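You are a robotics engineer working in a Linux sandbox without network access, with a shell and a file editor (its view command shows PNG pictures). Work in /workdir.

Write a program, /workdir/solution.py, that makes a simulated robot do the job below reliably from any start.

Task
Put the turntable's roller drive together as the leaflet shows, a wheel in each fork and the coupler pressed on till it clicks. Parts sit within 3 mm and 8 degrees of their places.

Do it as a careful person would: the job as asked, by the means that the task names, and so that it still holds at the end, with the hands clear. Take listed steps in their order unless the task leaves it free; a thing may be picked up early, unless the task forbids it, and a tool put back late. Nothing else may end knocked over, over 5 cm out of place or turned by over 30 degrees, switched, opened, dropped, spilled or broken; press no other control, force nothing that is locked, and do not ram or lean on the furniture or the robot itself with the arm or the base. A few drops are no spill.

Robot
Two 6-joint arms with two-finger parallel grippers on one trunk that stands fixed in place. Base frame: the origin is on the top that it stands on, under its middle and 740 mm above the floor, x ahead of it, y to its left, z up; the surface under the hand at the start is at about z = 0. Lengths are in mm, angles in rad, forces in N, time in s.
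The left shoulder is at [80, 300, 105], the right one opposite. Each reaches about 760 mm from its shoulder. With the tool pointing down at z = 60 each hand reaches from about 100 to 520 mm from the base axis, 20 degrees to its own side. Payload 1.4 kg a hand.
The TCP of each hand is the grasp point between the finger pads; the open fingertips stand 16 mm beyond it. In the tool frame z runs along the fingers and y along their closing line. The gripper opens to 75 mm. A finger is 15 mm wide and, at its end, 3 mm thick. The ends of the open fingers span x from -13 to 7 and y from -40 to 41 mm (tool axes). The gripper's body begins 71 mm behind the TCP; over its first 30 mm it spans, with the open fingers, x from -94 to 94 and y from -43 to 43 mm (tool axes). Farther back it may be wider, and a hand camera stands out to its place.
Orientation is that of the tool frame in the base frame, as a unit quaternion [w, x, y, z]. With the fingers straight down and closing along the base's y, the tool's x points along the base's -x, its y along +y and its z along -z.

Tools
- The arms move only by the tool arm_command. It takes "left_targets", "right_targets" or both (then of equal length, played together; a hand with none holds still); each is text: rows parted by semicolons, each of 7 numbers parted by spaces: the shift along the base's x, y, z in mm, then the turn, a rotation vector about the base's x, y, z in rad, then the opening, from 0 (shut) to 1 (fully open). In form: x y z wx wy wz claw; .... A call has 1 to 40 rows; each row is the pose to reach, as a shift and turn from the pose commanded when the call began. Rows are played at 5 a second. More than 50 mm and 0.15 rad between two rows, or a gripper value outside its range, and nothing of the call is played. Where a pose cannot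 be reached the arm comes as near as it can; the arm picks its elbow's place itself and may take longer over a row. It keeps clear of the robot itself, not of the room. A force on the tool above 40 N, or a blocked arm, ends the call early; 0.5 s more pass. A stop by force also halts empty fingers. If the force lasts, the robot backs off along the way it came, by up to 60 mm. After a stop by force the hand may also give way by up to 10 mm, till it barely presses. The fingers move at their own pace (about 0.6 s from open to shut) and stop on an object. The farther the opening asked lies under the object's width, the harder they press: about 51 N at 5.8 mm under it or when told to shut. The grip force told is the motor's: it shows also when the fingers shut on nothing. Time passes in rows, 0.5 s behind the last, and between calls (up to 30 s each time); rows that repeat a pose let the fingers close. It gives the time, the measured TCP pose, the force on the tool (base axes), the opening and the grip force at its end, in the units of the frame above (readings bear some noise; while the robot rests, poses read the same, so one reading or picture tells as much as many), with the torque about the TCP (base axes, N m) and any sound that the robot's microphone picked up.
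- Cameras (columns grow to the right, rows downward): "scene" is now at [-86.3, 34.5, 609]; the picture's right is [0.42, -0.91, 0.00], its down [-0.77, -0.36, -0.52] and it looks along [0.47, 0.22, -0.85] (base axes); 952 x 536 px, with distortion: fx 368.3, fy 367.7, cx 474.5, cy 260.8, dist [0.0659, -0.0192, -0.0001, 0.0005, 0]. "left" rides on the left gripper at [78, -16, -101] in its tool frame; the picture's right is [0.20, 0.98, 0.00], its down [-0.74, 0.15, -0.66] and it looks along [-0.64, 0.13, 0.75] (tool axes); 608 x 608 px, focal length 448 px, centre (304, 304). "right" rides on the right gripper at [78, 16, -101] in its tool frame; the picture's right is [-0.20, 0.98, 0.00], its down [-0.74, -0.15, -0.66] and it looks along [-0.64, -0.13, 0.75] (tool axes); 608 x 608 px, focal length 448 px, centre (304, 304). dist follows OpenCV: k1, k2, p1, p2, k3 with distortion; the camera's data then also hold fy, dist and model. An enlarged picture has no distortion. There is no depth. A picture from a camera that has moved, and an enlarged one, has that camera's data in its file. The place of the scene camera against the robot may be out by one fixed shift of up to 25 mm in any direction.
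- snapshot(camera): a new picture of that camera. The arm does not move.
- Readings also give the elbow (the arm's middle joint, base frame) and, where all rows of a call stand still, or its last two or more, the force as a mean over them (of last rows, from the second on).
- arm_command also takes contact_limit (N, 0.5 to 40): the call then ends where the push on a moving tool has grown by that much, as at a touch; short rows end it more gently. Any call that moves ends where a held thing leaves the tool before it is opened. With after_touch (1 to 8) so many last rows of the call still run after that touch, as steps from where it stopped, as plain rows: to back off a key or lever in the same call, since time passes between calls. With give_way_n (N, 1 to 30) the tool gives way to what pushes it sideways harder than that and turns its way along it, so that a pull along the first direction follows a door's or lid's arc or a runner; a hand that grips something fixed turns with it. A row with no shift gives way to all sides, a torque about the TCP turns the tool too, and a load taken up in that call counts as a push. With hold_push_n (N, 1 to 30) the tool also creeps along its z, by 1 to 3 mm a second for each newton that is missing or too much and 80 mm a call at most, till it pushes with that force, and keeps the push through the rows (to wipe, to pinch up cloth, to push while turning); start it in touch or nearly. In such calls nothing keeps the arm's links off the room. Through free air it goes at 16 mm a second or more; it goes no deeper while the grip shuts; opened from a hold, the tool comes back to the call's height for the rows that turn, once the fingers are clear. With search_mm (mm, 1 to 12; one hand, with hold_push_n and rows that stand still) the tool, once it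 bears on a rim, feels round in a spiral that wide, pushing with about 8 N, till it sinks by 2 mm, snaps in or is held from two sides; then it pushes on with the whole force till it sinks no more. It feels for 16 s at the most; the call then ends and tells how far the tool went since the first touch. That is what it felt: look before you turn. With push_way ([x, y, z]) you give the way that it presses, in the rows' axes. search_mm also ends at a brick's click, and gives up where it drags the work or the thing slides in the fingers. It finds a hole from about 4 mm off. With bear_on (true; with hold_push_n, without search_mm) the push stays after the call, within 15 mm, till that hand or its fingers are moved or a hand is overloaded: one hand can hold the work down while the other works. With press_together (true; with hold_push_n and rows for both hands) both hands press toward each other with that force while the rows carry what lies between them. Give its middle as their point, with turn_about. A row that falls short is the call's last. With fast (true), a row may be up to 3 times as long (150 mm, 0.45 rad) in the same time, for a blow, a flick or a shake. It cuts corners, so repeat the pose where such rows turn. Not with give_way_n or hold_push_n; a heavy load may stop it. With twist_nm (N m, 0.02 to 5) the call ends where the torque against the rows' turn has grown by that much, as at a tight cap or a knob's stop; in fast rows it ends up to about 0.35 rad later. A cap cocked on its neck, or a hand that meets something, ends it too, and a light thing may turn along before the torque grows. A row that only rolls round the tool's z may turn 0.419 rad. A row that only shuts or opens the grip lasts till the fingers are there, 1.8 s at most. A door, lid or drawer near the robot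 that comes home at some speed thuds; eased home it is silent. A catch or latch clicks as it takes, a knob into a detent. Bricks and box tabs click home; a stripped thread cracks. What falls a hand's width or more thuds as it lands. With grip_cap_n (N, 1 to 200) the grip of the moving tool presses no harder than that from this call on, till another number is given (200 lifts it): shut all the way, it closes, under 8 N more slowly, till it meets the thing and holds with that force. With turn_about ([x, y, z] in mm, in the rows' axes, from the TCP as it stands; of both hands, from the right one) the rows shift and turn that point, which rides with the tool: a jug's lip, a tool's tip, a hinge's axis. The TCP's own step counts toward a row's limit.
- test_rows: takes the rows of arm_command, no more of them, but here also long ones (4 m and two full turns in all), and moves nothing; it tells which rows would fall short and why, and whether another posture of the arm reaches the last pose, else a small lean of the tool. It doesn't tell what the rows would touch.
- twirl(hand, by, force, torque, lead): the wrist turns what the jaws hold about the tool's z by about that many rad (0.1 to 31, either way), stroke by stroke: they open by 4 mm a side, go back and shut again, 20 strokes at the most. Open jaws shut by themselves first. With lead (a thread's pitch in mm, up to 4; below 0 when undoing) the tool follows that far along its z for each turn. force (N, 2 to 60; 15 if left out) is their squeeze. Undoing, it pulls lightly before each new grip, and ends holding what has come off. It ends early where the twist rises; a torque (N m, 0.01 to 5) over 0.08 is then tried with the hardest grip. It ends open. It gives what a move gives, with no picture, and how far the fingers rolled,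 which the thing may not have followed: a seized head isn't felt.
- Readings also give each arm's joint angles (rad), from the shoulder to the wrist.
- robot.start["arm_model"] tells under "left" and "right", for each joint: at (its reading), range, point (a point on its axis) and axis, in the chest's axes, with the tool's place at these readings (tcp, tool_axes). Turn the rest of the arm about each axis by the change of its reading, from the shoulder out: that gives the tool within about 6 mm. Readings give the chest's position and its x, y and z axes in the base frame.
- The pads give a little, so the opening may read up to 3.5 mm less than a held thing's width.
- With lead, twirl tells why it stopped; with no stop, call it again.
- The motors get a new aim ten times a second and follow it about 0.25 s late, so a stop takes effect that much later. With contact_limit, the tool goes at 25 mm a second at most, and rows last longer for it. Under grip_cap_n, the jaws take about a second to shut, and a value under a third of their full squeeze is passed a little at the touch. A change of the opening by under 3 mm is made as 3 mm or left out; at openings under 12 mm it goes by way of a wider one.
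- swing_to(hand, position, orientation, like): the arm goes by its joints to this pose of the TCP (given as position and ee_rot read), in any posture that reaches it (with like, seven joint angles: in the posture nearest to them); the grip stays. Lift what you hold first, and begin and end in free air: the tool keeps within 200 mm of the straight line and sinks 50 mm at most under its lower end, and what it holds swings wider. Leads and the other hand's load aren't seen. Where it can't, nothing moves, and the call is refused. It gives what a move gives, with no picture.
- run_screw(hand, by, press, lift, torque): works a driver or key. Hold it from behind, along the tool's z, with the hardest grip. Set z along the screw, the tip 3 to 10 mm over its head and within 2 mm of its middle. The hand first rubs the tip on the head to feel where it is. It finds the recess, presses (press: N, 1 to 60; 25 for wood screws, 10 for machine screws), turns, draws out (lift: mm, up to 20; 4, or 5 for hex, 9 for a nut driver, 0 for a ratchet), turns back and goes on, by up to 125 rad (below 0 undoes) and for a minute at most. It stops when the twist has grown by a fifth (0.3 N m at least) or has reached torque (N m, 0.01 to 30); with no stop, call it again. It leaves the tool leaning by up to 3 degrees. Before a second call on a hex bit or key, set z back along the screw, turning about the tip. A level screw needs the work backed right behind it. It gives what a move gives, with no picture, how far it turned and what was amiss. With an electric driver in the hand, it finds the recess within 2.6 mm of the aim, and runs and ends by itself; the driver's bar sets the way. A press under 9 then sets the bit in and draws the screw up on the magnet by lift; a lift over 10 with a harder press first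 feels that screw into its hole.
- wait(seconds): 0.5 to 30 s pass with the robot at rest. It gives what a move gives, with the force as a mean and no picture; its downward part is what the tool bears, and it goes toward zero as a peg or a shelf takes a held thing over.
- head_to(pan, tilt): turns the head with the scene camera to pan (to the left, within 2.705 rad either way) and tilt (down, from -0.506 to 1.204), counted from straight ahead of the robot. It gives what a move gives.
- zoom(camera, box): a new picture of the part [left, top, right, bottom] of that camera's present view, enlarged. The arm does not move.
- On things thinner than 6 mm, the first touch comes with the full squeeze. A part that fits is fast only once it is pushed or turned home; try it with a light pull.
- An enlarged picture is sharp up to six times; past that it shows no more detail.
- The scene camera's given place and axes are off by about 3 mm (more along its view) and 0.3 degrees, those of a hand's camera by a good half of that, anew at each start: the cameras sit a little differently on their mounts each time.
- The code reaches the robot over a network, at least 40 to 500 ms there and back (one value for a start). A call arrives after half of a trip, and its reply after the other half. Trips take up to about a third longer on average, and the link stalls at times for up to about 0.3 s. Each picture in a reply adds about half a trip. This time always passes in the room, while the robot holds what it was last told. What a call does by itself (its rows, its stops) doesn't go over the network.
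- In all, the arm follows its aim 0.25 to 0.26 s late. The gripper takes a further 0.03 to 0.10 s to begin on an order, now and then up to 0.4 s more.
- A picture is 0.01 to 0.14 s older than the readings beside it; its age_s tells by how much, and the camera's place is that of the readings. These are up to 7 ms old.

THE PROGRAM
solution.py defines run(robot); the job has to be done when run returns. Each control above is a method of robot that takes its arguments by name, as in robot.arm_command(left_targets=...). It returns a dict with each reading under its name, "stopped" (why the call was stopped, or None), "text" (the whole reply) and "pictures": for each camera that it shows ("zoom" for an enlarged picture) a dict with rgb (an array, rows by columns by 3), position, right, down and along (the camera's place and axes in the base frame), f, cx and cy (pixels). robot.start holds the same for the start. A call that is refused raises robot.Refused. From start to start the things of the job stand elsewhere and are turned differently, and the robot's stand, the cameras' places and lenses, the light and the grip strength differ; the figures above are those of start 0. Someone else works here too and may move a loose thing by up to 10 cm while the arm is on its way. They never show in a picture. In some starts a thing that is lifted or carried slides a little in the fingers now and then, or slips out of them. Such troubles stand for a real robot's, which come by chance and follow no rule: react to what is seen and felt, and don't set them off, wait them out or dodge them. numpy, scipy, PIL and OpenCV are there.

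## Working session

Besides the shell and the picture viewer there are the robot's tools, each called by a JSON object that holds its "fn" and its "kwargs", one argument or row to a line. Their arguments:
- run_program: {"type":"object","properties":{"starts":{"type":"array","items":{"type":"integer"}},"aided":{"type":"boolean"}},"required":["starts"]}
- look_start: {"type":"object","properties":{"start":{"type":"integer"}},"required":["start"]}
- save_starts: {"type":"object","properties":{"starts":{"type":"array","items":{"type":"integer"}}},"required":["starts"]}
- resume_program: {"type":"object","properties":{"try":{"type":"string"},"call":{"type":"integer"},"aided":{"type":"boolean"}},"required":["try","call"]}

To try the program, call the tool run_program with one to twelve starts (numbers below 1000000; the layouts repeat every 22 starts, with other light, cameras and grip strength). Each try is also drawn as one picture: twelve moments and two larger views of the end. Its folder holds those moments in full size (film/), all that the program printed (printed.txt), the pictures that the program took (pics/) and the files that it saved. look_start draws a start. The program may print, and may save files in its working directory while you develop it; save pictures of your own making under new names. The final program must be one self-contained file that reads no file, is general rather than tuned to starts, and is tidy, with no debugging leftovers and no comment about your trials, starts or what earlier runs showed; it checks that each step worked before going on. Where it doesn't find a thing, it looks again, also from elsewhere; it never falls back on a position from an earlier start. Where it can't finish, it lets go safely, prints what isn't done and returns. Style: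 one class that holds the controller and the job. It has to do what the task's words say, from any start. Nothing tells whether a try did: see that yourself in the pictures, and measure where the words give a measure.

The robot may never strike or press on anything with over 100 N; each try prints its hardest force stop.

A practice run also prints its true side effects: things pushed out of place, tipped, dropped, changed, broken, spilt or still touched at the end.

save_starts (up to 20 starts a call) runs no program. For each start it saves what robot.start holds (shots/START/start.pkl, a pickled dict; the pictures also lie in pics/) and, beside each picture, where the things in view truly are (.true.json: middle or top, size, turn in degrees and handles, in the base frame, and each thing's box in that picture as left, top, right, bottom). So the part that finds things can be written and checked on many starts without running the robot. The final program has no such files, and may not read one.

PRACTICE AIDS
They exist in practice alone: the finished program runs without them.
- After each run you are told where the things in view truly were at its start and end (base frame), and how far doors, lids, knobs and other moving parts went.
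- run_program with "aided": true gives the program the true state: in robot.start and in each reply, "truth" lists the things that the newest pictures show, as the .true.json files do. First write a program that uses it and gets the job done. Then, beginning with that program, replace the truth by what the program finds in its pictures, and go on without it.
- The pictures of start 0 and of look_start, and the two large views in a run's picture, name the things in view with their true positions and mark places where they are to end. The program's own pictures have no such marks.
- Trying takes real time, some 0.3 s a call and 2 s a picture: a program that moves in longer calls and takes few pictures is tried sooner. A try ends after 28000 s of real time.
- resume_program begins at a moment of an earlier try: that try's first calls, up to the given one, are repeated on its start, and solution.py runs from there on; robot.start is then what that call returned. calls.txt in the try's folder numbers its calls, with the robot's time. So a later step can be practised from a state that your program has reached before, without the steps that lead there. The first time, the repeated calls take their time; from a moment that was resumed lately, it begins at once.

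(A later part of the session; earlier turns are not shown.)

```bash
cd /workdir && sed -n 420,900p solution.py
```

```text
    band = np.abs(radius - ring) <= 1.5 * CELL
    inner = mean(tone, radius <= core)
    contrast = np.nan_to_num(inner - mean(tone, band))
    alone = np.nan_to_num(inner - np.fmax.reduce([mean(tone, band & (sector == k)) for k in range(6)]))
    peaks = (contrast > 0.4) & (contrast >= cv2.dilate(contrast, np.ones((2 * core // CELL + 1,) * 2)))
    if level == 0:
        peaks &= mean(plan_view(view, "blue", 10)[0], band) > 0.3
    return (TABLE_GRID[peaks] + (0, 0, level + 10))[np.argsort(-(alone + 0.2 * contrast)[peaks])]


# ---------------------------------------------------------------- arms

JOINTS = [0, 1, 3, 4, 5, 6]
FRICTION_LAG = np.array([4.5, 10, 9, 9.5, 9, 6]) / 1000        # rad, by which a moving joint trails its command
TREMOR = FRICTION_LAG * (1, 1, -1, 1, 1, 1)
USUAL_TRIM = np.array([0, -0.004, 0, 0, 0, 0])
STRAIGHTEST_ELBOW = 0.55
FULL_OPENING = 75
HOVER = 50

# Obstacles are upright boxes: a pose, the half sizes, and a radius by which the box grows sideways.
MAST = [(shift(z=40), (0, 0, 40), 62), (shift(z=90), (0, 0, 17), 40), (turn("y", -8), (0, 0, 650), 22)]
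ARM_BASES = [(shift(60, y), *size) for y in (300, -300) for size in (((0, 0, 115), 48), ((17, 100, 48), 19))]


def make_arm(start, side):
    """An arm's kinematics and its state.

    A posture is its joint readings plus their estimated errors, `bias`; `trim` is added to commands against sag.
    `shunned` lists postures that the robot would not take, or in which something went wrong."""
    model, picture = start["arm_model"][side], start["pictures"][side]
    axes, chest = np.array(model["axis"])[JOINTS], np.array(start["chest position"])
    tool = frame(Rotation.from_quat(np.roll(start[side + "_ee_rot"], -1)).as_matrix(), start[side + "_position"])
    limits = np.array(model["range"])[JOINTS].T
    limits[0, 2] = STRAIGHTEST_ELBOW
    return Record(side=side, axes=axes / norm(axes, axis=1)[:, None], points=np.array(model["point"])[JOINTS] + chest,
                  zero=np.array(model["at"])[JOINTS], limits=limits, shunned=np.zeros((0, 6)),
                  tool=frame(Rotation.from_matrix(np.transpose(model["tool_axes"])).as_matrix(), model["tcp"] + chest),
                  outward=1 if side == "left" else -1, eye=inv(tool) @ camera_pose(picture), calibrated=False,
                  bias=np.zeros(6), trim=USUAL_TRIM, doubt=np.eye(6) * np.radians(1.5) ** 2,
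                  reading=None, command=None, push=0, width=FULL_OPENING, opening=FULL_OPENING, load=None)


def camera_pose(picture):
    axes = np.transpose([picture["right"], picture["down"], picture["along"]])
    return frame(Rotation.from_matrix(axes).as_matrix(), picture["position"])


def links(arm, postures):
    """How each link has moved from where the arm's model has it."""
    frames = [np.eye(4)]
    for axis, point, change in zip(arm.axes, arm.points, np.transpose(postures - arm.zero)):
        rotation = Rotation.from_rotvec(np.multiply.outer(change, axis)).as_matrix()
        frames.append(frames[-1] @ frame(rotation, point - rotation @ point))
    return frames[1:]


def posture_of(arm):
    return arm.reading + arm.bias


def tool_of(arm, postures=None):
    return links(arm, posture_of(arm) if postures is None else postures)[-1] @ arm.tool


def jacobian(arm, frames, point):
    """The shift and turn of a point that rides with the tool, for a turn of each joint."""
    columns = []
    for link, axis, pivot in zip(frames, arm.axes, arm.points):
        axis = link[..., :3, :3] @ axis
        columns.append(np.concatenate([np.cross(axis, point - carry(link, pivot[None])[..., 0, :]), axis], -1))
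    return np.stack(columns, -1)


def joint_step(slopes, miss, least, most):
    """The joints' turns that best make up for a miss. Where one meets its bound, the others take over."""
    step, free = np.zeros_like(miss), np.ones(miss.shape, bool)
    damping = np.multiply.outer(10 + 100 * norm(miss, axis=1), np.eye(6))
    for _ in range(4):
        back = np.swapaxes(slopes * free[:, None], 1, 2)
        rest = miss[..., None] - slopes @ (step * ~free)[..., None]
        wish = np.linalg.solve(back @ np.swapaxes(back, 1, 2) + damping, back @ rest)[..., 0] + step * ~free
        step = np.clip(wish, least, most)
        free &= step == wish
    return step / np.maximum(1, np.abs(step).max(1, keepdims=True) / 0.5)


def solve(arm, tools, postures=None):
    """Postures for a stack of tool poses, and by how much each falls short (a degree counts as 3.5 mm)."""
    low, high = arm.limits + arm.bias + [[0.03], [-0.03]]
    if postures is None:
        out = carry(tools, np.array([[-44.0, 0, 0]]))[:, 0] - arm.points[0]
        bearing = np.arctan2(out[:, 1], out[:, 0])
        roll = (np.arctan2(-tools[:, 0, 1], tools[:, 1, 1]) - bearing + np.pi) % (2 * np.pi) - np.pi
        postures = np.c_[-bearing * arm.outward, np.tile([0.5, 1.5, 1.1, 1.57], (len(tools), 1)), roll * arm.outward]
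    postures, scale = np.clip(postures, low, high), np.r_[1, 1, 1, 200, 200, 200]
    for count in range(15):
        frames = links(arm, postures)
        now = frames[-1] @ arm.tool
        miss = difference(tools, now) * scale
        if count == 14 or np.all(np.abs(miss) < 0.02):
            break
        slopes = jacobian(arm, frames, now[:, :3, 3]) * scale[:, None]
        postures = postures + joint_step(slopes, miss, low - postures, high - postures)
    return postures, norm(miss, axis=1)


def miss_of(arm, goal, leeway):
    """How far the pinch is from its goal, in units of the leeway along the tool's axes."""
    pinch = tool_of(arm) @ PINCH
    miss = difference(goal @ PINCH, pinch)
    return np.hypot(norm(miss[:3] @ pinch[:3, :3] / leeway), norm(miss[3:]) / 0.06)


def arm_spheres(arm, postures):
    """Spheres that cover the gripper's body, its camera, the wrist and the forearm: centres and radii."""
    frames = links(arm, postures)
    hand = np.array([(x, y, -86, 26) for x in (-72, -44, -16) for y in (-24, 24)]
                    + [(-44, 0, -125, 33), (-44, 0, -165, 33), (30, 0, -108, 14), (*arm.eye[:3, 3], 19)])
    forearm = arm.points[2] + np.outer([0.2, 0.45, 0.7, 1], arm.points[3] - arm.points[2])
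    centres = [carry(frames[5] @ arm.tool, hand[:, :3]), carry(frames[3], arm.points[4:5] + 20 * arm.axes[4]),
               carry(frames[2], forearm)]
    return np.concatenate(centres, -2), np.r_[hand[:, 3], 42, 70, 60, 50, 42]


def finger_points(opening):
    """Points along the fingers' edges, in the tool's frame."""
    corners = np.vstack(fingers(opening))
    return np.unique(np.vstack([corners] + [piece[-4:] * share + piece[-8:-4] * (1 - share)
                                            for piece in fingers(opening) for share in (0.33, 0.67)]), axis=0)


def gaps(points, obstacles):
    """Each point's distance from the nearest obstacle."""
    nearest = np.inf
    for pose, half, radius in obstacles:
        beyond = np.maximum(np.abs((points - pose[:3, 3]) @ pose[:3, :3]) - half, 0)
        sideways = np.maximum(np.hypot(beyond[..., 0], beyond[..., 1]) - radius, 0)
        nearest = np.minimum(nearest, np.hypot(sideways, beyond[..., 2]))
    return nearest


def pinched(kind, held):
    """A part's pose in the tool's frame, in its usual form: a wheel is spun till its z lies between the pads."""
    if kind is WHEEL:
        return squared(held, np.cross((0, 1, 0), held[:3, 0]) * np.copysign(1, held[0, 0]))
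    return held


def skew(kind, held):
    """By how many degrees a part, posed in the tool's frame, is turned from the way in which it is best held.

    A wheel's twist between the pads counts double."""
    if kind is WHEEL:
        return np.hypot(90 - angle(held[..., 2, 0]), 2 * (90 - angle(held[..., 1, 0])))
    return angle(-held[..., 2, 2])


def nearness(postures, others):
    """For each posture, how many of the others lie close to it."""
    return np.exp(-(((postures[..., None, :] - others) / (0.2, 0.2, 0.2, 0.2, 0.2, 0.4)) ** 2).sum(-1)).sum(-1)


def lean(tools):
    return angle(-tools[..., 2, 2])


STEPS = [(GUIDE, 0), (WHEEL, 0), (WHEEL, 1), (WHEEL, 2), (COUPLER, 0)]
MOST_SKEW = 17
MOST_PUSH = 31
MOST_SETBACKS = 11                  # in one step


class Assembler:
    """The controller and the job. A step that goes wrong raises RuntimeError and is tried afresh."""

    def __init__(self, robot):
        self.robot = robot
        self.arms = [make_arm(robot.start, side) for side in ("left", "right")]
        self.main = self.arms[0]
        self.white = {camera: white_of(camera, picture) for camera, picture in robot.start["pictures"].items()}
        self.scene_error = np.eye(4)
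        self.plinth = self.leaflet = None
        self.guide = shift(z=13)            # the seated guide's pose in the plinth's frame
        self.seated = set()                 # the steps whose parts were seen in their places
        self.bare = np.zeros(TABLE_GRID.shape[:2], np.uint8)    # where the last search saw bare table
        self.hints = []                     # places that are worth a closer look, each with its support
        self.sightings = []                 # where the scene camera has reported the part of the present step
        self.clicked = self.unsure = False
        self.setbacks = 0
        self.read(robot.start)

    # ------------------------------------------------------------ moving

    def read(self, reply):
        for arm in self.arms:
            arm.reading = np.array(reply[arm.side + "_joint angles"])[JOINTS]
            arm.width, arm.push = reply[arm.side + "_grip_width"], reply[arm.side + "_wrist_force"][2]
        for sound in re.findall("snap|click|pop", str(reply.get("heard"))):
            self.clicked = sound != "pop"

    def rows_for(self, arm, steps):
        text = "; ".join(" ".join(f"{value:.5f}" for value in (*step, arm.opening / FULL_OPENING)) for step in steps)
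        return {arm.side + "_targets": text}

    def steps_to(self, arm, commands):
        """Rows count from the last command. When that is not known, a swing on the spot sets it anew."""
        if arm.command is None:
            here, arm.command = tool_of(arm, arm.reading), arm.reading
            with suppress(self.robot.Refused):
                self.read(self.robot.swing_to(
                    hand=arm.side, position=here[:3, 3].tolist(), like=np.insert(arm.reading, 2, 0).tolist(),
                    orientation=np.roll(Rotation.from_matrix(here[:3, :3]).as_quat(), 1).tolist()))
        return difference(tool_of(arm, commands), tool_of(arm, arm.command))

    def send(self, arm, steps, end, **options):
        """Plays rows up to the command `end`, and checks that the arm got there with what it held."""
        reply = self.robot.arm_command(**self.rows_for(arm, steps), **options)
        self.read(reply)
        trouble = reply["stopped"] or ("out of reach" if "out of reach" in reply["text"] else None)
        arm.command = None if trouble else end
        if trouble:
            self.read(self.robot.wait(seconds=1))
        if arm.load and arm.width < arm.load.kind.width - 8:
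            name, arm.load, arm.command = arm.load.kind.name, None, None
            raise RuntimeError(f"the {name} slipped out of the fingers")
        if trouble:
            raise RuntimeError(f"the {arm.side} arm was stopped: {trouble}")

    def drive(self, arm, postures):
        """Commands these postures, one a row."""
        for first in range(0, len(postures), 40):
            commands = postures[first:first + 40] - arm.bias + arm.trim
            self.send(arm, self.steps_to(arm, commands), commands[-1])

    def allowed(self, arm, postures):
        """Asks the robot how many of these postures it would take, before it keeps clear of itself."""
        steps = self.steps_to(arm, postures - arm.bias + arm.trim)
        short = re.search(r"short: row (\d+)", self.robot.test_rows(**self.rows_for(arm, steps))["text"])
        return int(short[1]) - 1 if short else len(postures)

    def follow(self, arm, postures, pace=12):
        """Moves through the postures at `pace` mm a row. Each joint's command leads it by what friction holds back."""
        if arm.command is not None and np.abs(arm.command - arm.reading).max() > 0.08:
            arm.command = None          # the arm is held up far from its command, so that rows start afresh
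        path = [posture_of(arm)]
        for posture in postures:
            step = difference(tool_of(arm, posture), tool_of(arm, path[-1]))
            rows = max(norm(step[:3]) / pace, norm(step[3:]) / 0.08, np.abs(posture - path[-1]).max() / 0.08)
            path += list(np.linspace(path[-1], posture, int(rows) + 2)[1:])
        self.drive(arm, path[1:] + np.clip(np.diff(path, axis=0) / 0.001, -1, 1) * FRICTION_LAG)

    def posture_for(self, arm, goal):
        postures, short = solve(arm, goal[None], posture_of(arm)[None])
        if short[0] > 10:
            raise RuntimeError(f"the {arm.side} arm cannot reach its goal")
        return postures[0]

    def ease(self, arm, goal):
        """A slow, short move with a slight tremor that dies away, so that friction leaves no joint short of its aim.

        Returns what the joints still lack."""
        end = self.posture_for(arm, goal)
        rows = min(int(norm((goal - tool_of(arm))[:3, 3]) / 0.8) + 1, 29)
        path = np.vstack([np.linspace(posture_of(arm), end, rows + 1)[1:], np.tile(end, (11, 1))])
        tremor = np.outer(np.r_[np.ones(rows), np.linspace(1, 0.1, 10), 0] * (-1) ** np.arange(rows + 11), TREMOR)
        size = next((size for size in (2.8, 1.6) if self.allowed(arm, path + size * tremor) == len(path)), 1)
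        self.drive(arm, path + size * tremor)
        return end - posture_of(arm)

    def reach(self, arm, goal, leeway):
        """A straight move through free air, eased in if the readings put the pinch outside the leeway of its goal."""
        if miss_of(arm, goal, (4, 4, 4)) > 1:
            self.follow(arm, [self.posture_for(arm, goal)])
        if arm.push > 8 and (tool_of(arm) - goal)[2, 3] > 4:
            raise RuntimeError(f"something is in the way of the {arm.side} hand")
        if miss_of(arm, goal, leeway) > 1:
            lack = self.ease(arm, goal)
            arm.trim = np.clip(arm.trim + 0.5 * lack, -0.02, 0.02)

    def rise(self, arm, height):
        self.follow(arm, solve(arm, shift(z=[height]) @ tool_of(arm), posture_of(arm)[None])[0])

    def grip(self, arm, opening, **options):
        arm.opening = opening
        self.send(arm, np.zeros((2, 6)), arm.command, **options)

    # ------------------------------------------------------------ planning

    def crowding(self, arm, postures, opening, passing=False):
        """How near the arm comes to things in each posture: 0 with room to spare, 1 in touch."""
        tips = finger_points(opening)
        obstacles = MAST + ARM_BASES + [(shift(z=22 * passing - 500), (2000, 2000, 500), 0)]
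        if self.plinth is not None:
            base = shift(*self.plinth[:2, 3]) @ turn("z", heading(self.plinth))
            obstacles += [(base, (115, 115, FLOOR), 0), (base, (0, 0, FLOOR + 25), 12)]
            obstacles += [(base, (0, 0, FLOOR + 22), 110), (base, (0, 0, FLOOR + 34), 20)] * passing
        if self.leaflet is not None:
            obstacles.append((self.leaflet @ turn("y", 30) @ shift(60, 0, 152), (65, 215, 157), 0))
        for other in self.arms:
            if other is not arm:
                obstacles += [(shift(*centre), (0, 0, radius + 12), radius + 12)
                              for centre, radius in zip(*arm_spheres(other, posture_of(other)))]
        if arm.load and passing:
            tips = np.vstack([tips, carry(arm.load.held, np.vstack(solids_of(arm.load.kind))[::7])])
        centres, radii = arm_spheres(arm, postures)
        margins = 16 if passing else np.interp(tips[:, 2], (-30, 10), (12, 2))
        return np.maximum((1 - gaps(carry(tool_of(arm, postures), tips), obstacles) / margins).max(1),
                          (1 - (gaps(centres, obstacles) - radii) / 26).max(1)).clip(0)

    def rate(self, arm, tools, opening, hover=HOVER):
        """How awkward it is to come down on each tool pose (infinite if impossible), and the postures above them."""
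        low, short = solve(arm, tools)
        high, short_above = solve(arm, shift(z=hover) @ tools, low)
        costs = np.full(len(tools), np.inf)
        fine = (short < 0.5) & (short_above < 10)
        if fine.any():
            low = low[fine]
            play = np.abs(low[:, None] - arm.bias - arm.limits).min((1, 2))
            crowd = self.crowding(arm, np.vstack([low, high[fine]]), opening).reshape(2, -1).max(0)
            cost = lean(tools[fine]) ** 2 / 20 + 60 * crowd ** 2 + 200 * (0.2 - play).clip(0) + low[:, 5] ** 2
            cost += 40 * np.maximum(nearness(low, arm.shunned), nearness(high[fine], arm.shunned))
            cost += 2 * short_above[fine]
            costs[fine] = np.where((crowd < 0.62) & (play > 0.06), cost, np.inf)
        return costs, high

    def routes(self, arm, goal):
        """Routes to a posture, which rise and draw the hand in by several amounts, and their costs."""
        ends = np.array([posture_of(arm), goal])
        tools = tool_of(arm, ends)
        out = carry(tools, np.array([[-44.0, 0, -165]]))[:, 0] - arm.points[0]
        radii = norm(out[:, :2], axis=1)
        routes = []
        for extra, radius, rolls in product((0, 20, 45, 75), (1000, 320, 250, 200, 160), ((0, 1), (0, 0), (1, 1))):
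            up = shift(z=np.maximum(tools[:, 2, 3], tools[:, 2, 3].min() + extra) - tools[:, 2, 3]) @ tools
            inward = np.minimum(radius / radii - 1, 0)
            routes.append(np.vstack([up, shift(*(out[:, :2] * inward[:, None]).T) @ up]))
        count = len(routes)
        vias = solve(arm, np.vstack(routes), np.tile(ends, (2 * count, 1)))[0].reshape(count, 4, 6)
        vias[1::3, 3, 5], vias[2::3, 2, 5] = vias[1::3, 2, 5], vias[2::3, 3, 5]
        corners = np.concatenate([np.tile(ends, (count, 1, 1)), vias], 1)[:, [0, 2, 4, 5, 3, 1]]
        shares = np.r_[np.linspace(0, 1, 3)[1:], np.linspace(1, 2, 7)[1:], np.linspace(2, 3, 13)[1:],
                       np.linspace(3, 4, 7)[1:], np.linspace(4, 5, 3)[1:]]
        blend = np.array([np.interp(shares, range(6), row) for row in np.eye(6)]).T
        paths = (blend @ corners).reshape(-1, 6)
        poses = tool_of(arm, paths)
        poses[:, 2, 3] = (tool_of(arm, corners.reshape(-1, 6))[:, 2, 3].reshape(count, 6) @ blend.T).ravel()
        paths = solve(arm, poses, paths)[0].reshape(count, -1, 6)
        crowd = self.crowding(arm, paths[:, 1:-2].reshape(-1, 6), arm.width, passing=True).reshape(count, -1).max(1)
        length = np.abs(np.diff(corners, axis=1)) @ (1, 1, 1, 0.5, 0.5, 0.3)
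        return paths, np.where(crowd < 0.85, length.sum(1) + 12 * crowd ** 2, np.inf)

    def travel(self, arm, goal, beyond=()):
        """Goes to a posture if the robot allows a route, and then the postures `beyond`; tells whether it did."""
        paths, costs = self.routes(arm, goal)
        costs += 4 * nearness(paths, arm.shunned).max(1)
        while np.isfinite(costs).any():
            path = paths[np.argmin(costs)]
            taken = self.allowed(arm, np.vstack([path, *beyond]))
            if taken == len(path) + len(beyond):
                route = [posture_of(arm)]
                for posture in path:
                    if np.abs(posture - route[-1]).max() > 0.04:
                        route.append(posture)
                self.follow(arm, route[1:-1] + [goal], pace=18 if arm.load else 35)
                return True
            if taken >= len(path) - 1:
                break
            costs[nearness(paths, path[taken]).max(1) > 0.8] = np.inf
        return False

    def visit(self, arm, tools, hover=HOVER, extra=0):
        """Travels to above the least awkward of the tool poses that the robot would go down to; returns which it is."""
        costs, postures = self.rate(arm, tools, arm.width, hover)
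        costs, lows = costs + extra, solve(arm, tools, postures)[0]
        around = shift([0, 0, 2, -2, 0, 0], [0, 0, 0, 0, 2, -2], [hover / 2, hover / 4, -2, -2, -2, -2])
        for _ in range(min(90, np.isfinite(costs).sum())):
            best = np.argmin(costs)
            lead = 1.3 * FRICTION_LAG * np.sign(lows[best] - postures[best])
            beyond = solve(arm, around @ tools[best], np.tile(lows[best], (6, 1)))[0] + lead
            if self.travel(arm, postures[best], [*beyond, lows[best] + TREMOR, lows[best] - TREMOR] if hover else ()):
                return best
            arm.shunned = np.vstack([arm.shunned, lows[best]])
            costs += 40 * nearness(lows, lows[best])
            costs[best] = np.inf
        raise RuntimeError(f"the {arm.side} arm has no clear posture for its next step")

    def park(self, arm, bearing=15):
        """Draws the hand in, on a bearing in degrees that counts outward from straight ahead."""
        spot = shift(*arm.points[0, :2]) @ turn("z", [bearing * arm.outward]) @ shift(170, 0, 125)
        goal = solve(arm, spot @ DOWN)[0][0]
        if np.abs(goal - posture_of(arm)).max() > 0.1 and not self.travel(arm, goal):
            raise RuntimeError(f"the {arm.side} arm has no clear way back")

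    # ------------------------------------------------------------ looking

    def picture(self, arm=None, box=None):
        """A view from an arm's camera, in which its fingers count as hiding things, or else from the scene camera."""
        camera = arm.side if arm else "scene"
        reply = self.robot.zoom(camera=camera, box=box) if box else self.robot.snapshot(camera=camera)
        picture = reply["pictures"]["zoom" if box else camera]
        if not arm:
            return make_view(picture, self.scene_error @ camera_pose(picture), self.white[camera])
        view = make_view(picture, tool_of(arm) @ arm.eye, self.white[camera])
        view = without(view, [block((-40, 40), (19, 40), (50,))], view.camera, 0)
        return without(view, fingers(arm.width), tool_of(arm)) if arm.calibrated else view

    def close_up(self, view, arm, place, radius):
        """An enlarged view of what lies within the radius of a place in the view."""
        size = np.array(view.hidden.shape[::-1])
        half = np.clip(radius * magnification(view, shift(*place)), size[1] / 12, size[1] / 2) * size / size[1]
        middle = project(view, place) - view.middle
        middle = middle * (1 + view.bulge * (middle ** 2).sum() / view.focal ** 2) + view.middle
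        middle = np.clip(middle, half, size - half)
        return self.picture(arm, [int(value) for value in (*(middle - half), *(middle + half))])

    def calibrate(self, arm):
        """Finds where the hand's camera truly sits, from its view of the open fingers."""
        tool, view = tool_of(arm), self.picture(arm)
        views = [view, self.close_up(view, arm, carry(tool, np.array([[-5.0, 0, 0]]))[0], 50)]
        seen, support = fit(views, Record(skin=[("black", fingers(arm.width))]), tool, 2, 0.1, reach=4)
        if support < 0.4:
            raise RuntimeError(f"the {arm.side} camera does not make out the fingers")
        arm.eye, arm.calibrated = inv(seen) @ tool @ arm.eye, True

    def learn(self, arm, pose, too_high, spread):
        """Corrects the joint readings by a thing that is known to lie level; returns the correction for its pose.

        `spread` tells how exactly its height (mm) and its slopes about its own x and y (degrees) were measured."""
        before = tool_of(arm)
        slopes = jacobian(arm, links(arm, posture_of(arm)), pose[:3, 3])
        slopes = np.vstack([slopes[2], pose[:3, :2].T @ slopes[3:]])
        miss = np.r_[-too_high, pose[:3, :2].T @ np.cross(pose[:3, 2], (0, 0, 1))]
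        doubt = arm.doubt + np.eye(6) * np.radians(0.1) ** 2
        noise = np.diag(np.r_[spread[0], np.radians(spread[1:])] ** 2)
        gain = doubt @ slopes.T @ inv(slopes @ doubt @ slopes.T + noise)
        arm.bias, arm.doubt = arm.bias + gain @ miss, doubt - gain @ slopes @ doubt
        return tool_of(arm) @ inv(before)

    def see_plinth(self, arm, search=False):
        """Measures the plinth, and the guide on it, with the hand's camera; returns the view."""
        view = self.picture(arm)
        bare = without(view, solids_of(arm.load.kind), tool_of(arm) @ arm.load.held, 3) if arm.load else view
        pose, support = (self.plinth, 0) if search else fit([bare], PLINTH, self.plinth, 4, 1.5, reach=4)
        if support < 0.55:
            trials = match(bare, PLINTH, shift(z=np.arange(-15, 16, 5)) @ self.plinth, 40, 2.5)[:3]
            pose, support = best_of(fit([bare], PLINTH, trial, 8, 4, reach=8) for trial in trials)
            if support < 0.45:
                self.plinth = None
                raise RuntimeError("the plinth is not where it was seen")
        correction = self.learn(arm, pose, pose[2, 3] - FLOOR, (0.3, 0.15, 0.15))
        view.camera = bare.camera = correction @ view.camera
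        self.plinth = correction @ pose
        return view

    def supports(self, view):
        """The plinth's top and the table, each with a view in which all else is hidden, the seated parts too."""
        if self.leaflet is not None:
            view = without(view, solids_of(LEAFLET), self.leaflet, 8)
        for seat in self.plinth @ self.guide @ FORKS[self.filled()]:
            view = without(view, [lathe((14, -12), (14, 12))], seat, 2)
        top = shadow(view, solids_of(PLINTH)[2:], self.plinth)
        return [(FLOOR, Record(**{**vars(view), "hidden": view.hidden | (1 - top)})),
                (0, Record(**{**vars(view), "hidden": view.hidden | top}))]

    def spot(self, kind, view, arm=None, near=None):
        """The pose of a loose part of that kind in the view, or None.

        What is only half made out, or what the scene camera keeps reporting in vain, is noted as a hint."""
        places = [place for level, part in self.supports(view)
                  for place in blobs(part, kind, level)[:2 if level else 4]]
        if near is not None:
            places = sorted((place for place in places if norm(place[:2] - near[:2]) < 150),
                            key=lambda place: norm(place[:2] - near[:2]))
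            places.append(np.r_[near[:2], 10 + FLOOR * (near[2] > FLOOR)])
        taken = self.plinth @ self.guide @ FORKS[self.filled()] if kind is WHEEL else []
        for place in places:
            close = self.close_up(view, arm, place, kind.reach + 20)
            pose, support = recognise(close, kind, place, place[2] - 10)
            if support < kind.hint or any(norm((pose - seat)[:2, 3]) < 24 for seat in taken):
                continue
```

```bash
cd /workdir && sed -n 900,1343p solution.py
```

```text
                continue
            if support > kind.enough and (arm or sum(norm((pose - old)[:2, 3]) < 15 for old in self.sightings) < 2):
                self.sightings += [] if arm else [pose]
                return pose
            self.hints.append((pose[:3, 3], support))
        return None

    def survey(self, pan):
        """The scene camera's view, with the head turned that far toward the working arm's side."""
        self.read(self.robot.head_to(pan=pan * self.main.outward, tilt=1.05))
        return self.picture()

    def watch_plinth(self, view):
        """Checks that the scene camera does not show the plinth away from where the hand measured it."""
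        trial = match(view, PLINTH, self.plinth[None], 110, 5)[0]
        pose, support = fit([view], PLINTH, trial, (10, 10, 3), (0.3, 0.3, 4), reach=8)
        if support > 0.45 and norm((pose - self.plinth)[:2, 3]) > 16:
            self.plinth = None
            raise RuntimeError("the plinth has been moved")

    def lookouts(self):
        """Views, and the arms that take them.

        The working hand goes by turns to the best hint and to wherever the most table is still unseen."""
        arm, other = sorted(self.arms, key=lambda arm: arm is not self.main)
        span = norm(TABLE_GRID[..., :2] - arm.points[0, :2], axis=-1)
        open_ground = gaps(TABLE_GRID, ARM_BASES + MAST + [
            (self.plinth, (115, 115, 50), 15), (self.leaflet @ shift(200), (200, 210, 50), 15)]) > 0
        bare = self.bare = np.zeros_like(self.bare)
        self.hints, visited = [], []
        for count in range(12):
            if count or self.setbacks:
                view = self.picture(arm)
                bare |= bare_table(view, 380)
                yield view, arm
            self.park(other, -45 if count % 6 > 2 else 15)
            for pan in (0.3, -0.55, 0.9) if count % 3 == 0 else (0.3,):
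                view = self.survey(pan)
                self.watch_plinth(view)
                bare |= bare_table(view)
                yield view, None
            table = cv2.fillConvexPoly(bare * 0, cv2.convexHull(cv2.findNonZero(np.uint8(room_in(bare) > 30))), 1)
            worth = cv2.GaussianBlur(np.float32(open_ground * table * (1 - bare)), (0, 0), 45 / CELL)
            worth *= (room_in(table) > 70) * (span > 120) * (span < 450)
            worth /= 400 + norm(TABLE_GRID[..., :2] - tool_of(arm)[:2, 3], axis=-1)
            hints = [hint for hint in self.hints if all(norm((hint[0] - place)[:2]) > 30 for place in visited)]
            place = best_of(hints)[0] if hints and count % 2 == 0 else TABLE_GRID.reshape(-1, 3)[worth.argmax()]
            visited.append(place)
            open_ground &= norm(TABLE_GRID - place, axis=-1) > 80
            with suppress(RuntimeError):
                self.look_at(arm, place[:2])

    def look_at(self, arm, place):
        """Brings the hand to where its camera looks down on a place."""
        aside = np.array([0, -70, 70])
        tools = pairs(shift(*place, 130) @ turn("z", np.arange(0, 360, 15)), shift(-20, aside) @ DOWN)
        self.visit(arm, tools, 0, np.tile(np.abs(aside) / 3, 24))

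    def find_plinth(self):
        """Finds the plinth and the leaflet behind it, and has the nearer arm take a close look."""
        self.scene_error = np.eye(4)
        for bearing, pan in product((None, 15, -45), (0.3, -0.3)):
            for arm in self.arms if bearing is not None else ():
                self.park(arm, bearing)
            view = self.survey(pan)
            trials = [pose for y in (-280, 0, 280) for pose in
                      match(view, PLINTH, shift(300, y, FLOOR) @ turn("z", np.arange(0, 90, 9)), 150, 6)[:2]]
            pose, support = best_of(fit([view], PLINTH, trial, 25, (0.3, 0.3, 8), reach=8) for trial in trials)
            if support > 0.55:
                break
        else:
            raise RuntimeError("the plinth is not to be seen")
        drop = self.scene_error = shift(z=FLOOR - pose[2, 3])
        view.camera, pose = drop @ view.camera, drop @ pose
        bare = without(view, solids_of(PLINTH), pose, 5)
        behind = shift(pose[0, 3] + 190, pose[1, 3]) @ turn("z", np.arange(-60, 61, 6))
        trials = [trial for y in (-80, 40, 160) for trial in match(bare, LEAFLET, shift(y=y) @ behind, 66, 6)[:2]]
        self.leaflet, _ = best_of(fit([bare], LEAFLET, trial, (10, 30, 0.5), (0.3, 0.3, 5), 8) for trial in trials)
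        self.plinth = pose = pose @ turn("z", 90 * round((heading(self.leaflet) - heading(pose)) / 90))
        arm = self.main = min(self.arms, key=lambda arm: norm(arm.points[0, :2] - pose[:2, 3]))
        self.look_at(arm, pose[:2, 3])
        if not arm.calibrated:
            self.calibrate(arm)
        self.see_plinth(arm, search=True)
        slip = shift(*(self.plinth - pose)[:2, 3])
        self.scene_error, self.leaflet = slip @ self.scene_error, slip @ self.leaflet

    def find(self, kind):
        """Looks for a loose part, with the scene camera and then with the hands' cameras."""
        for view, arm in self.lookouts():
            pose = self.spot(kind, view, arm)
            if pose is not None:
                ray, height = pose[:3, 3] - view.camera[:3, 3], underside(kind, pose)
                return shift(*(ray * (FLOOR * (height > FLOOR / 2) - height) / ray[2])) @ pose
        self.sightings = []
        raise RuntimeError(f"no loose {kind.name} is to be seen")

    # ------------------------------------------------------------ handling

    def seats(self, kind, number):
        """The poses that a part may end in."""
        if kind is WHEEL:
            return self.plinth @ self.guide @ FORKS[number] @ kind.likeness
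        return self.plinth @ (shift(z=13) if kind is GUIDE else shift(z=23) @ turn("z", -90)) @ kind.likeness

    def fittings(self):
        """The boss and the parts that are seated round it, as obstacles."""
        floor = self.plinth @ self.guide @ shift(z=-13)
        obstacles = [(floor, (0, 0, 10), 14)] + [(floor @ third @ shift(80), (5, 0, 22), 11)
                                                 for third in THIRDS[self.filled()]]
        if (GUIDE.name, 0) in self.seated:
            obstacles += [(floor, (0, 0, 16), 20)] + [(floor @ third @ shift(x), half, 0) for third in THIRDS
                                                      for x, half in ((45, (27, 6, 7)), (80, (10, 13, 15)))]
        return obstacles

    def grasps(self, arm, kind, pose, seats):
        """Ways to grasp a part: the tool's poses, and what each costs apart from getting there.

        A part that lies badly on the plinth may be taken as it is, to be righted on the open table."""
        twists = turn("z", np.arange(-45, 46, 15) if kind is WHEEL else [0])
        holds = pairs(pairs(turn(kind.axis, np.arange(0, 360, 10)), twists), turn("y", np.arange(-180, 180, 7.5)))
        tools = pose @ holds @ DOWN @ inv(PINCH)
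        tools = tools[(lean(tools) < 48) & (np.abs(tools[:, 2, 1]) < 0.37)]
        tips = carry(tools, finger_points(kind.width + 12))[..., 2].min(1)
        lift = (underside(kind, pose) + kind.tip_floor - tips).clip(0)
        tools, lift = shift(z=lift[lift < 5]) @ tools[lift < 5], lift[lift < 5]
        skews = skew(kind, inv(tools) @ pose)
        cramp = (4 - gaps(carry(tools, finger_points(kind.width + 12)), self.fittings()).min(1)).clip(0)
        askew = np.minimum(skews ** 2 / 20, 60 if underside(kind, pose) > FLOOR / 2 else np.inf)
        onward = np.full(len(tools), 50.0)
        if arm is self.main and skews.min(initial=90) < MOST_SKEW:
            square = skews < MOST_SKEW
            costs = self.rate(arm, pairs(seats, inv(pose) @ tools[square]), kind.width)[0]
            onward[square] = np.minimum(costs.reshape(len(seats), -1).min(0), 50)
        return tools, 3 * lift + 8 * cramp ** 2 + askew + 40 * np.abs(tools[:, 2, 1]) + onward

    def bother(self, arm, kind, pose, seats):
        """The cost of the arm's best grasp of a part."""
        tools, costs = self.grasps(arm, kind, pose, seats)
        return (costs + self.rate(arm, tools, kind.width + 12)[0]).min(initial=np.inf)

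    def descend(self, arm, aim, stages):
        """Comes down toward the tool pose that `aim` measures anew after each move, and returns that pose.

        A stage is a height over the pose and the leeway allowed there."""
        goal = aim()
        for height, leeway in stages:
            for attempt in range(10):
                if miss_of(arm, shift(z=height) @ goal, leeway) < 1 + attempt / 8:
                    break
                self.reach(arm, shift(z=height) @ goal, leeway)
                goal = aim()
            else:
                raise RuntimeError("the hand does not come to its mark")
        return goal

    def settle(self, arm, kind, pose):
        """Puts a part's measured pose into its usual form, and learns from it if it lies plainly on the table."""
        if kind is WHEEL:
            pose = squared(pose, (0, 0, 1))
        if angle(pose[2, 2]) < 9 and abs(underside(kind, pose)) < 20:
            pose = self.learn(arm, pose, underside(kind, pose), kind.spread) @ pose
        return pose

    def pick(self, arm, kind, pose, seats):
        """Grasps the part that was seen at that pose, and lifts it."""
        if not arm.calibrated:
            self.calibrate(arm)
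        self.grip(arm, kind.width + 13)
        for stay in (0, 8, 20, 60, 500):
            pose = shift(z=max(0, -underside(kind, pose))) @ pose
            tools, costs = self.grasps(arm, kind, pose, seats)
            change = np.abs(solve(arm, shift(z=HOVER) @ tools)[0] - posture_of(arm))
            best = self.visit(arm, tools, extra=costs + 2 * change[:, 5] + stay * (change.max(1) > 0.2))
            if stay and change[best].max() <= 0.2:
                break
            view = self.picture(arm)
            pose = self.spot(kind, view, arm, near=pose[:3, 3])
            if pose is None:
                raise RuntimeError(f"the {kind.name} is no longer where it was seen")
            pose = self.settle(arm, kind, pose)
        else:
            raise RuntimeError(f"the hand does not come over the {kind.name}")
        hold = inv(pose) @ tools[best]

        def aim():
            nonlocal pose
            view.camera = tool_of(arm) @ arm.eye
            pose, support = fit([self.close_up(view, arm, pose[:3, 3], kind.reach + 10)], kind, pose, 3, 2)
            if support < kind.enough - 0.08:
                raise RuntimeError(f"the {kind.name} is no longer where it was seen")
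            pose = self.settle(arm, kind, pose)
            return pose @ hold

        self.descend(arm, aim, ((22, (4, 4, 5)), (0, (1.8, 2.5, 1.3))))
        held = inv(tool_of(arm)) @ pose
        self.grip(arm, 0, grip_cap_n=kind.squeeze)
        if abs(arm.width - kind.width + 1) > 4:
            raise RuntimeError(f"the fingers did not close on the {kind.name}")
        arm.load = Record(kind=kind, held=pinched(kind, shift(y=-held[1, 3]) @ held), source=tool_of(arm))
        self.rise(arm, 42)
        self.see_load(arm, view)

    def see_load(self, arm, view):
        """Measures how the part now lies in the fingers; returns the enlarged view of it."""
        kind, tool = arm.load.kind, tool_of(arm)
        view.camera = tool @ arm.eye
        pose = tool @ arm.load.held
        close = self.close_up(view, arm, pose[:3, 3], kind.reach + 12)
        best = fit([close], kind, pose, 0.5, 0.7, reach=0.6)
        if best[1] < 0.9:
            wider = fit([close], kind, pose, (2, 0.3, 2) if kind is WHEEL else 2, 3, reach=2)
            best = wider if wider[1] > best[1] + 0.04 else best
        if best[1] < 0.7:
            turns = pairs(turn("y", [-20, 0, 20]), turn("z", [-15, 0, 15] if kind is WHEEL else [0]))
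            trials = tool @ pairs(shift(*block((-4, 0, 4), (0,), (-3, 0, 3, 6)).T) @ PINCH, turns)
            trials = match(close, kind, trials @ inv(PINCH) @ arm.load.held, 0, 2)[:5]
            wider = best_of(fit([close], kind, trial, 3, 8) for trial in trials)
            best = wider if wider[1] > best[1] + 0.04 else best
        if best[1] < kind.enough - 0.1:
            raise RuntimeError(f"the {kind.name} is not to be made out in the fingers")
        arm.load.held = pinched(kind, inv(tool) @ best[0])
        return close

    def release(self, arm):
        """Opens the fingers a little and rises clear."""
        opening, arm.load = arm.load.kind.width + 10, None
        self.grip(arm, opening)
        self.rise(arm, 48)

    def set_down(self, arm):
        """Stands the held part, as upright as the arm allows, on a bare spot that suits the main arm.

        Failing that, it goes back to where it was taken from."""
        kind, held = arm.load.kind, arm.load.held
        room = room_in(self.bare | bare_table(self.survey(0.3)) | bare_table(self.survey(-0.3)))[::10, ::10]
        spots = TABLE_GRID[::10, ::10]
        main_span, span = (norm(spots[..., :2] - one.points[0, :2], axis=-1) for one in (self.main, arm))
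        fuss = (np.abs(main_span - 330) / 6 + (span - 470).clip(0) / 2 + (200 - span).clip(0) / 2
                + norm(spots[..., :2] - tool_of(arm)[:2, 3], axis=-1) / 15 + (kind.reach + 70 - room).clip(0) / 2
                + (280 - norm(spots, axis=-1)).clip(0) / 2)
        fuss[room < kind.reach + 25] = np.inf
        order = np.argsort(fuss, axis=None)[:30]
        poses = pairs(shift(*spots.reshape(-1, 3)[order].T), turn("z", np.arange(0, 360, 30)))
        onward = self.rate(self.main, shift(z=-underside(kind, np.eye(4))) @ poses @ DOWN @ inv(PINCH), kind.width + 12)
        onward = np.minimum(onward[0], 150).reshape(len(order), -1)
        onward = np.minimum(onward, np.roll(onward, 6, 1)) if kind is WHEEL else np.tile(onward.min(1)[:, None], 12)
        tilts = np.arange(-180, 180, 7.5)
        holds = inv(held) @ PINCH @ turn("y", tilts) @ inv(PINCH)
        useful = lean(holds) <= min(lean(inv(held)) + 0.1, 50)
        lift = -np.minimum(underside(kind, holds @ held), carry(holds, finger_points(kind.width))[..., 2].min(1) - 2)
        tools = pairs(poses, (shift(z=lift) @ holds)[useful])
        costs = np.add.outer(onward + fuss.ravel()[order, None], tilts[useful] ** 2 / 9)
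        try:
            goal = tools[self.visit(arm, tools, 40, costs.ravel())]
        except RuntimeError:
            goal = arm.load.source
            self.visit(arm, shift(z=[10]) @ goal, 30)
        self.reach(arm, shift(z=10) @ goal, (3, 3, 3))
        self.follow(arm, solve(arm, shift(z=[-3]) @ goal, posture_of(arm)[None])[0], pace=4)
        self.release(arm)

    def fetch(self, kind, seats):
        """Ends with a part of that kind held squarely in the main hand, by way of the table if need be."""
        for _ in range(5):
            pose = self.find(kind)
            if kind is WHEEL:
                pose = squared(pose, (0, 0, 1))
            self.park(next(arm for arm in self.arms if arm is not self.main))
            costs = [self.bother(arm, kind, pose, seats) + 20 * (arm is not self.main) for arm in self.arms]
            if np.isinf(min(costs)):
                raise RuntimeError(f"neither hand can take the {kind.name} where it was seen")
            arm = self.arms[np.argmin(costs)]
            if arm is not self.main:
                self.park(self.main)
            self.pick(arm, kind, pose, seats)
            if arm is self.main and skew(kind, arm.load.held) < MOST_SKEW:
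                return
            self.set_down(arm)
            self.park(arm)
        raise RuntimeError(f"the {kind.name} does not come squarely into the hand")

    def see_guide(self, views, forks):
        """Measures how the guide, with wheels in these forks, lies in the dish, where it may have turned.

        The first view, the wide one, leads; in the others, a shadow's edge is easily taken for the guide's."""
        whole = Record(skin=[("brown", solids_of(GUIDE) + placed(FORKS[forks], solids_of(WHEEL)[:1]))])

        def measure(guess):
            slack, tilt = (1.5, 1.5, 0.001), (0.001, 0.001, 3)
            return fit(views, whole, fit(views[:1], whole, guess, slack, tilt, reach=4)[0], slack, tilt, reach=0.6)

        pose, support = measure(self.plinth @ self.guide)
        if support < 0.7:
            trials = match(views[0], whole, self.plinth @ self.guide @ turn("z", np.arange(-57, 60, 3)), 0, 2)
            pose, support = best_of([(pose, support), *map(measure, trials[:2])])
        if support < 0.3 or norm((pose - self.plinth)[:2, 3]) > 4:
            self.seated.discard((GUIDE.name, 0))
            raise RuntimeError("the roller guide is not where it was put")
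        self.guide = inv(self.plinth) @ pose

    def insert(self, kind, number):
        """Brings the held part to its seat and lets go of it there."""
        arm, self.unsure = self.main, True
        which = self.visit(arm, self.seats(kind, number) @ inv(arm.load.held))

        def aim():
            view = self.see_plinth(arm)
            close = self.see_load(arm, view)
            if kind is WHEEL:
                views = [without(part, solids_of(kind), tool_of(arm) @ arm.load.held) for part in (view, close)]
                self.see_guide(views, self.filled())
            return self.seats(kind, number)[which] @ inv(arm.load.held)

        brink = kind.stages[-1][0]
        for x, y in ((0, 0), (0, 0), (0.8, 0), (-0.8, 0), (0, 0.8), (0, -0.8)):
            goal = self.descend(arm, lambda: aim() @ shift(x, y), kind.stages[-1:] if x or y else kind.stages)
            stop = max(0, FLOOR + FORK_TOP - (goal @ FINGERTIP)[2, 3]) if kind is WHEEL else 0
            if self.sinks(arm, goal, brink - 8, 2.5) and self.sinks(arm, goal, stop, max(2.2, 3.5 - stop)):
                if kind is WHEEL:
                    self.square_guide(arm, shift(z=stop) @ goal)
                if kind is not COUPLER or self.press(arm, goal):
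                    return self.release(arm)
            self.follow(arm, [self.posture_for(arm, shift(z=brink + 1) @ goal)])
        raise RuntimeError(f"the {kind.name} does not go into its place")

    def sinks(self, arm, goal, height, leeway):
        """Eases the hand down to a height over the goal, and tells whether it got there."""
        self.ease(arm, shift(z=height) @ goal)
        return (tool_of(arm) - goal)[2, 3] < height + leeway

    def square_guide(self, arm, goal):
        """Turns a guide that has strayed back to its place, by the wheel that is still held in its fork."""
        if abs(heading(self.guide)) > 2.5:
            back = turn("z", -np.clip(heading(self.guide), -12, 12))
            self.ease(arm, self.plinth @ back @ inv(self.plinth) @ goal)
            self.guide = back @ self.guide

    def press(self, arm, goal):
        """Pushes the coupler down, a little harder each time, then takes the push off; tells whether it clicked."""
        self.clicked = False
        postures = solve(arm, shift(z=-np.arange(0, 70, 1.5)) @ goal, np.tile(posture_of(arm), (47, 1)))[0]
        for row in range(2, len(postures), 2):
            self.drive(arm, postures[row - 1:row + 1])
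            if self.clicked or arm.push > MOST_PUSH:
                break
        self.drive(arm, postures[row::-2])
        return self.clicked

    def check(self, kind, number):
        """Tells, by a look from where the hand is, whether the guide or a wheel sits in its place."""
        arm = self.main
        view = self.see_plinth(arm)
        if kind is WHEEL:
            self.see_guide([view], sorted({*self.filled(), number}))
        seat = self.seats(kind, number)[0]
        close = self.close_up(view, arm, seat[:3, 3], kind.reach + 15)
        pose, support = fit([close], kind, seat, (0.5, 0.2, 3) if kind is WHEEL else 2, 3)
        off = inv(seat) @ pose
        self.seated.discard((kind.name, number))
        if support < 0.42 or norm(off[:3, 3] + (0, 0, 0.7)) > 2.6 or max(skew(kind, DOWN @ off), abs(heading(off))) > 7:
            return False
        if kind is GUIDE:
            self.guide = shift(z=13) @ turn("z", heading(off))
        self.seated.add((kind.name, number))
        return True

    def inspect(self, kind, number):
        """Tells whether the guide or a wheel sits in its place, with a second look from the side if need be."""
        turns = np.arange(0, 360, 15)
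        for aside in (0, 90):
            tools = shift(z=60) @ self.seats(kind, number)[0] @ turn("z", turns) @ DOWN @ inv(PINCH)
            self.visit(self.main, tools, 0, np.abs((turns - aside + 90) % 180 - 90))
            if self.check(kind, number):
                return True
        return False

    def withdraw(self):
        """Raises the hands from wherever they were stopped. A coupler that has clicked home stays there."""
        for arm in self.arms:
            if arm.load and arm.load.kind is COUPLER and self.clicked:
                self.release(arm)
            if tool_of(arm)[2, 3] < 100:
                self.rise(arm, min(50, 110 - tool_of(arm)[2, 3]))

    def empty_hands(self):
        for arm in self.arms:
            if arm.load:
                self.set_down(arm)

    # ------------------------------------------------------------ the job

    def filled(self):
        return [number for number in range(3) if (WHEEL.name, number) in self.seated]

    def undone(self):
        return [(kind, number) for kind, number in STEPS
                if not (self.clicked if kind is COUPLER else (kind.name, number) in self.seated)]

    def next_step(self):
        """Fits the next part or, when all are on, looks the wheels over once more; tells whether the job is done."""
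        self.withdraw()
        if self.plinth is None:
            self.find_plinth()
        self.empty_hands()
        if not self.undone():
            return all(self.inspect(WHEEL, number) for number in range(3))
        kind, number = self.undone()[0]
        if kind is COUPLER or not (self.unsure and self.inspect(kind, number)):
            self.unsure = False
            self.fetch(kind, self.seats(kind, number))
            self.insert(kind, number)
            if kind is not COUPLER and not self.check(kind, number):
                raise RuntimeError(f"the {kind.name} does not sit in its place")
        self.unsure = False
        return False

    def run(self):
        troubles = (RuntimeError, ValueError, self.robot.Refused)
        for arm in self.arms:
            with suppress(*troubles):
                self.park(arm, np.degrees(-arm.reading[0]))
        for _ in range(50):
            try:
                if self.setbacks > MOST_SETBACKS or self.next_step():
                    break
                self.setbacks, self.sightings = 0, []
                for arm in self.arms:
                    arm.shunned = arm.shunned[:0]
            except troubles as trouble:
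                print(f"Trying again, as {trouble}.")
                self.setbacks += 1
                for arm in self.arms:
                    arm.shunned, arm.trim = np.vstack([arm.shunned, posture_of(arm)]), USUAL_TRIM
        for step in (self.withdraw, self.empty_hands, lambda: self.park(self.main), lambda: self.park(self.main, 50)):
            with suppress(*troubles):
                step()
        for kind, number in self.undone():
            name = f"wheel {number + 1}" if kind is WHEEL else f"the {kind.name}"
            print(f"Not done: {name} is not in its place.")


def run(robot):
    Assembler(robot).run()
```

```bash
cd /workdir && ls; ls -d */045* 045* 2>/dev/null | head -30; d=$(ls -d $(find . -maxdepth 2 -type d -name '045_start6601') | head -1); echo $d; ls $d; cat $d/printed.txt; wc -l $d/calls.txt; head -5 $d/calls.txt | cut -c1-300; cat dev/env; cat dev/mk.sh; cat dev/sum.sh; ls dev src
```

```text
__pycache__
dev
pics
runs
shots
solution.py
src
start0
runs/045_start6600
runs/045_start6601
runs/045_start6603
runs/045_start6604
runs/045_start6605
runs/045_start6607
runs/045_start6608
runs/045_start6611
runs/045_start6618
runs/045_start6621
runs/045_start6624
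runs/045_start6632
./runs/045_start6601
calls.txt
film
film.png
pics
printed.txt
solution.py
Trying again, as the hand does not come to its mark.
Trying again, as the left arm was stopped: out of reach.
489 ./runs/045_start6601/calls.txt
1 1.1 s swing_to
2 1.2 s test_rows
3 6.7 s arm_command
4 7.7 s swing_to
5 7.8 s test_rows
#!/bin/bash
# builds dev/job.py from the parts; with "dev" adds the logging hooks to solution.py
cd /workdir; cat src/[a-f]_*.py > dev/job.py
if [ "$1" = dev ]; then cat dev/job.py dev/hooks.py > solution.py; elif [ "$1" = final ]; then cp dev/job.py solution.py; fi
#!/bin/bash
# sum.sh NNN : short summary of each try of that run
for d in /workdir/runs/$1_*; do echo "== $(basename $d)"; grep -E "TROUBLE|NOT ALLOWED|REFUSED|REPLY|SINKS.*False|PRESSED False|Error|END|set_down|pick right.*XXX" $d/log.txt | grep -v "heard: snap" | cut -c1-170; echo "   seated: $(grep -c SEATED $d/log.txt) looks: $(grep -c look_at $d/log.txt) eases: $(grep -c ' ease ' $d/log.txt) last: $(grep TRUTH $d/log.txt | tail -1 | cut -c1-200)"; done
dev:
__pycache__
a.png
b.png
cat.py
col.py
deck.py
deck2.py
drift.py
ed.py
env
final_026.py
final_034.py
final_045.py
fing.py
fric.py
geo.py
geo2.py
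geo3.py
hooks.py
j.py
job.py
job_041.py
job_tmp.py
kin.py
last.py
lg.sh
lib0.py
lint.py
measure.py
mk.sh
off.py
pics.py
rep.py
resume.txt
ring3.pkl
s0.png
s1.png
scn.py
sheet0.png
sheet1.png
shift.py
src_022
src_024
src_027
src_034
src_041
sum.sh
t_125.py
t_125b.py
t_125c.py
t_125d.py
t_125e.py
t_br.py
t_c2.py
t_c3.py
t_c4.py
t_chk.py
t_col.py
t_cou.py
t_fuzz.py
t_g.py
t_g2.py
t_g3.py
t_ik.py
t_ik2.py
t_ik3.py
t_mv.py
t_new.py
t_pk.py
t_pl.py
t_plan.py
t_pr.py
t_pr2.py
t_pr3.py
t_pr4.py
t_pr5.py
t_rec.py
t_rec2.py
t_rt.py
t_scene.py
t_sd.py
t_v.py
t_w.py
tab.py
tau.py
vis.py
w.png

src:
a_geometry.py
b_vision.py
c_arms.py
d_control.py
e_seeing.py
f_job.py
```

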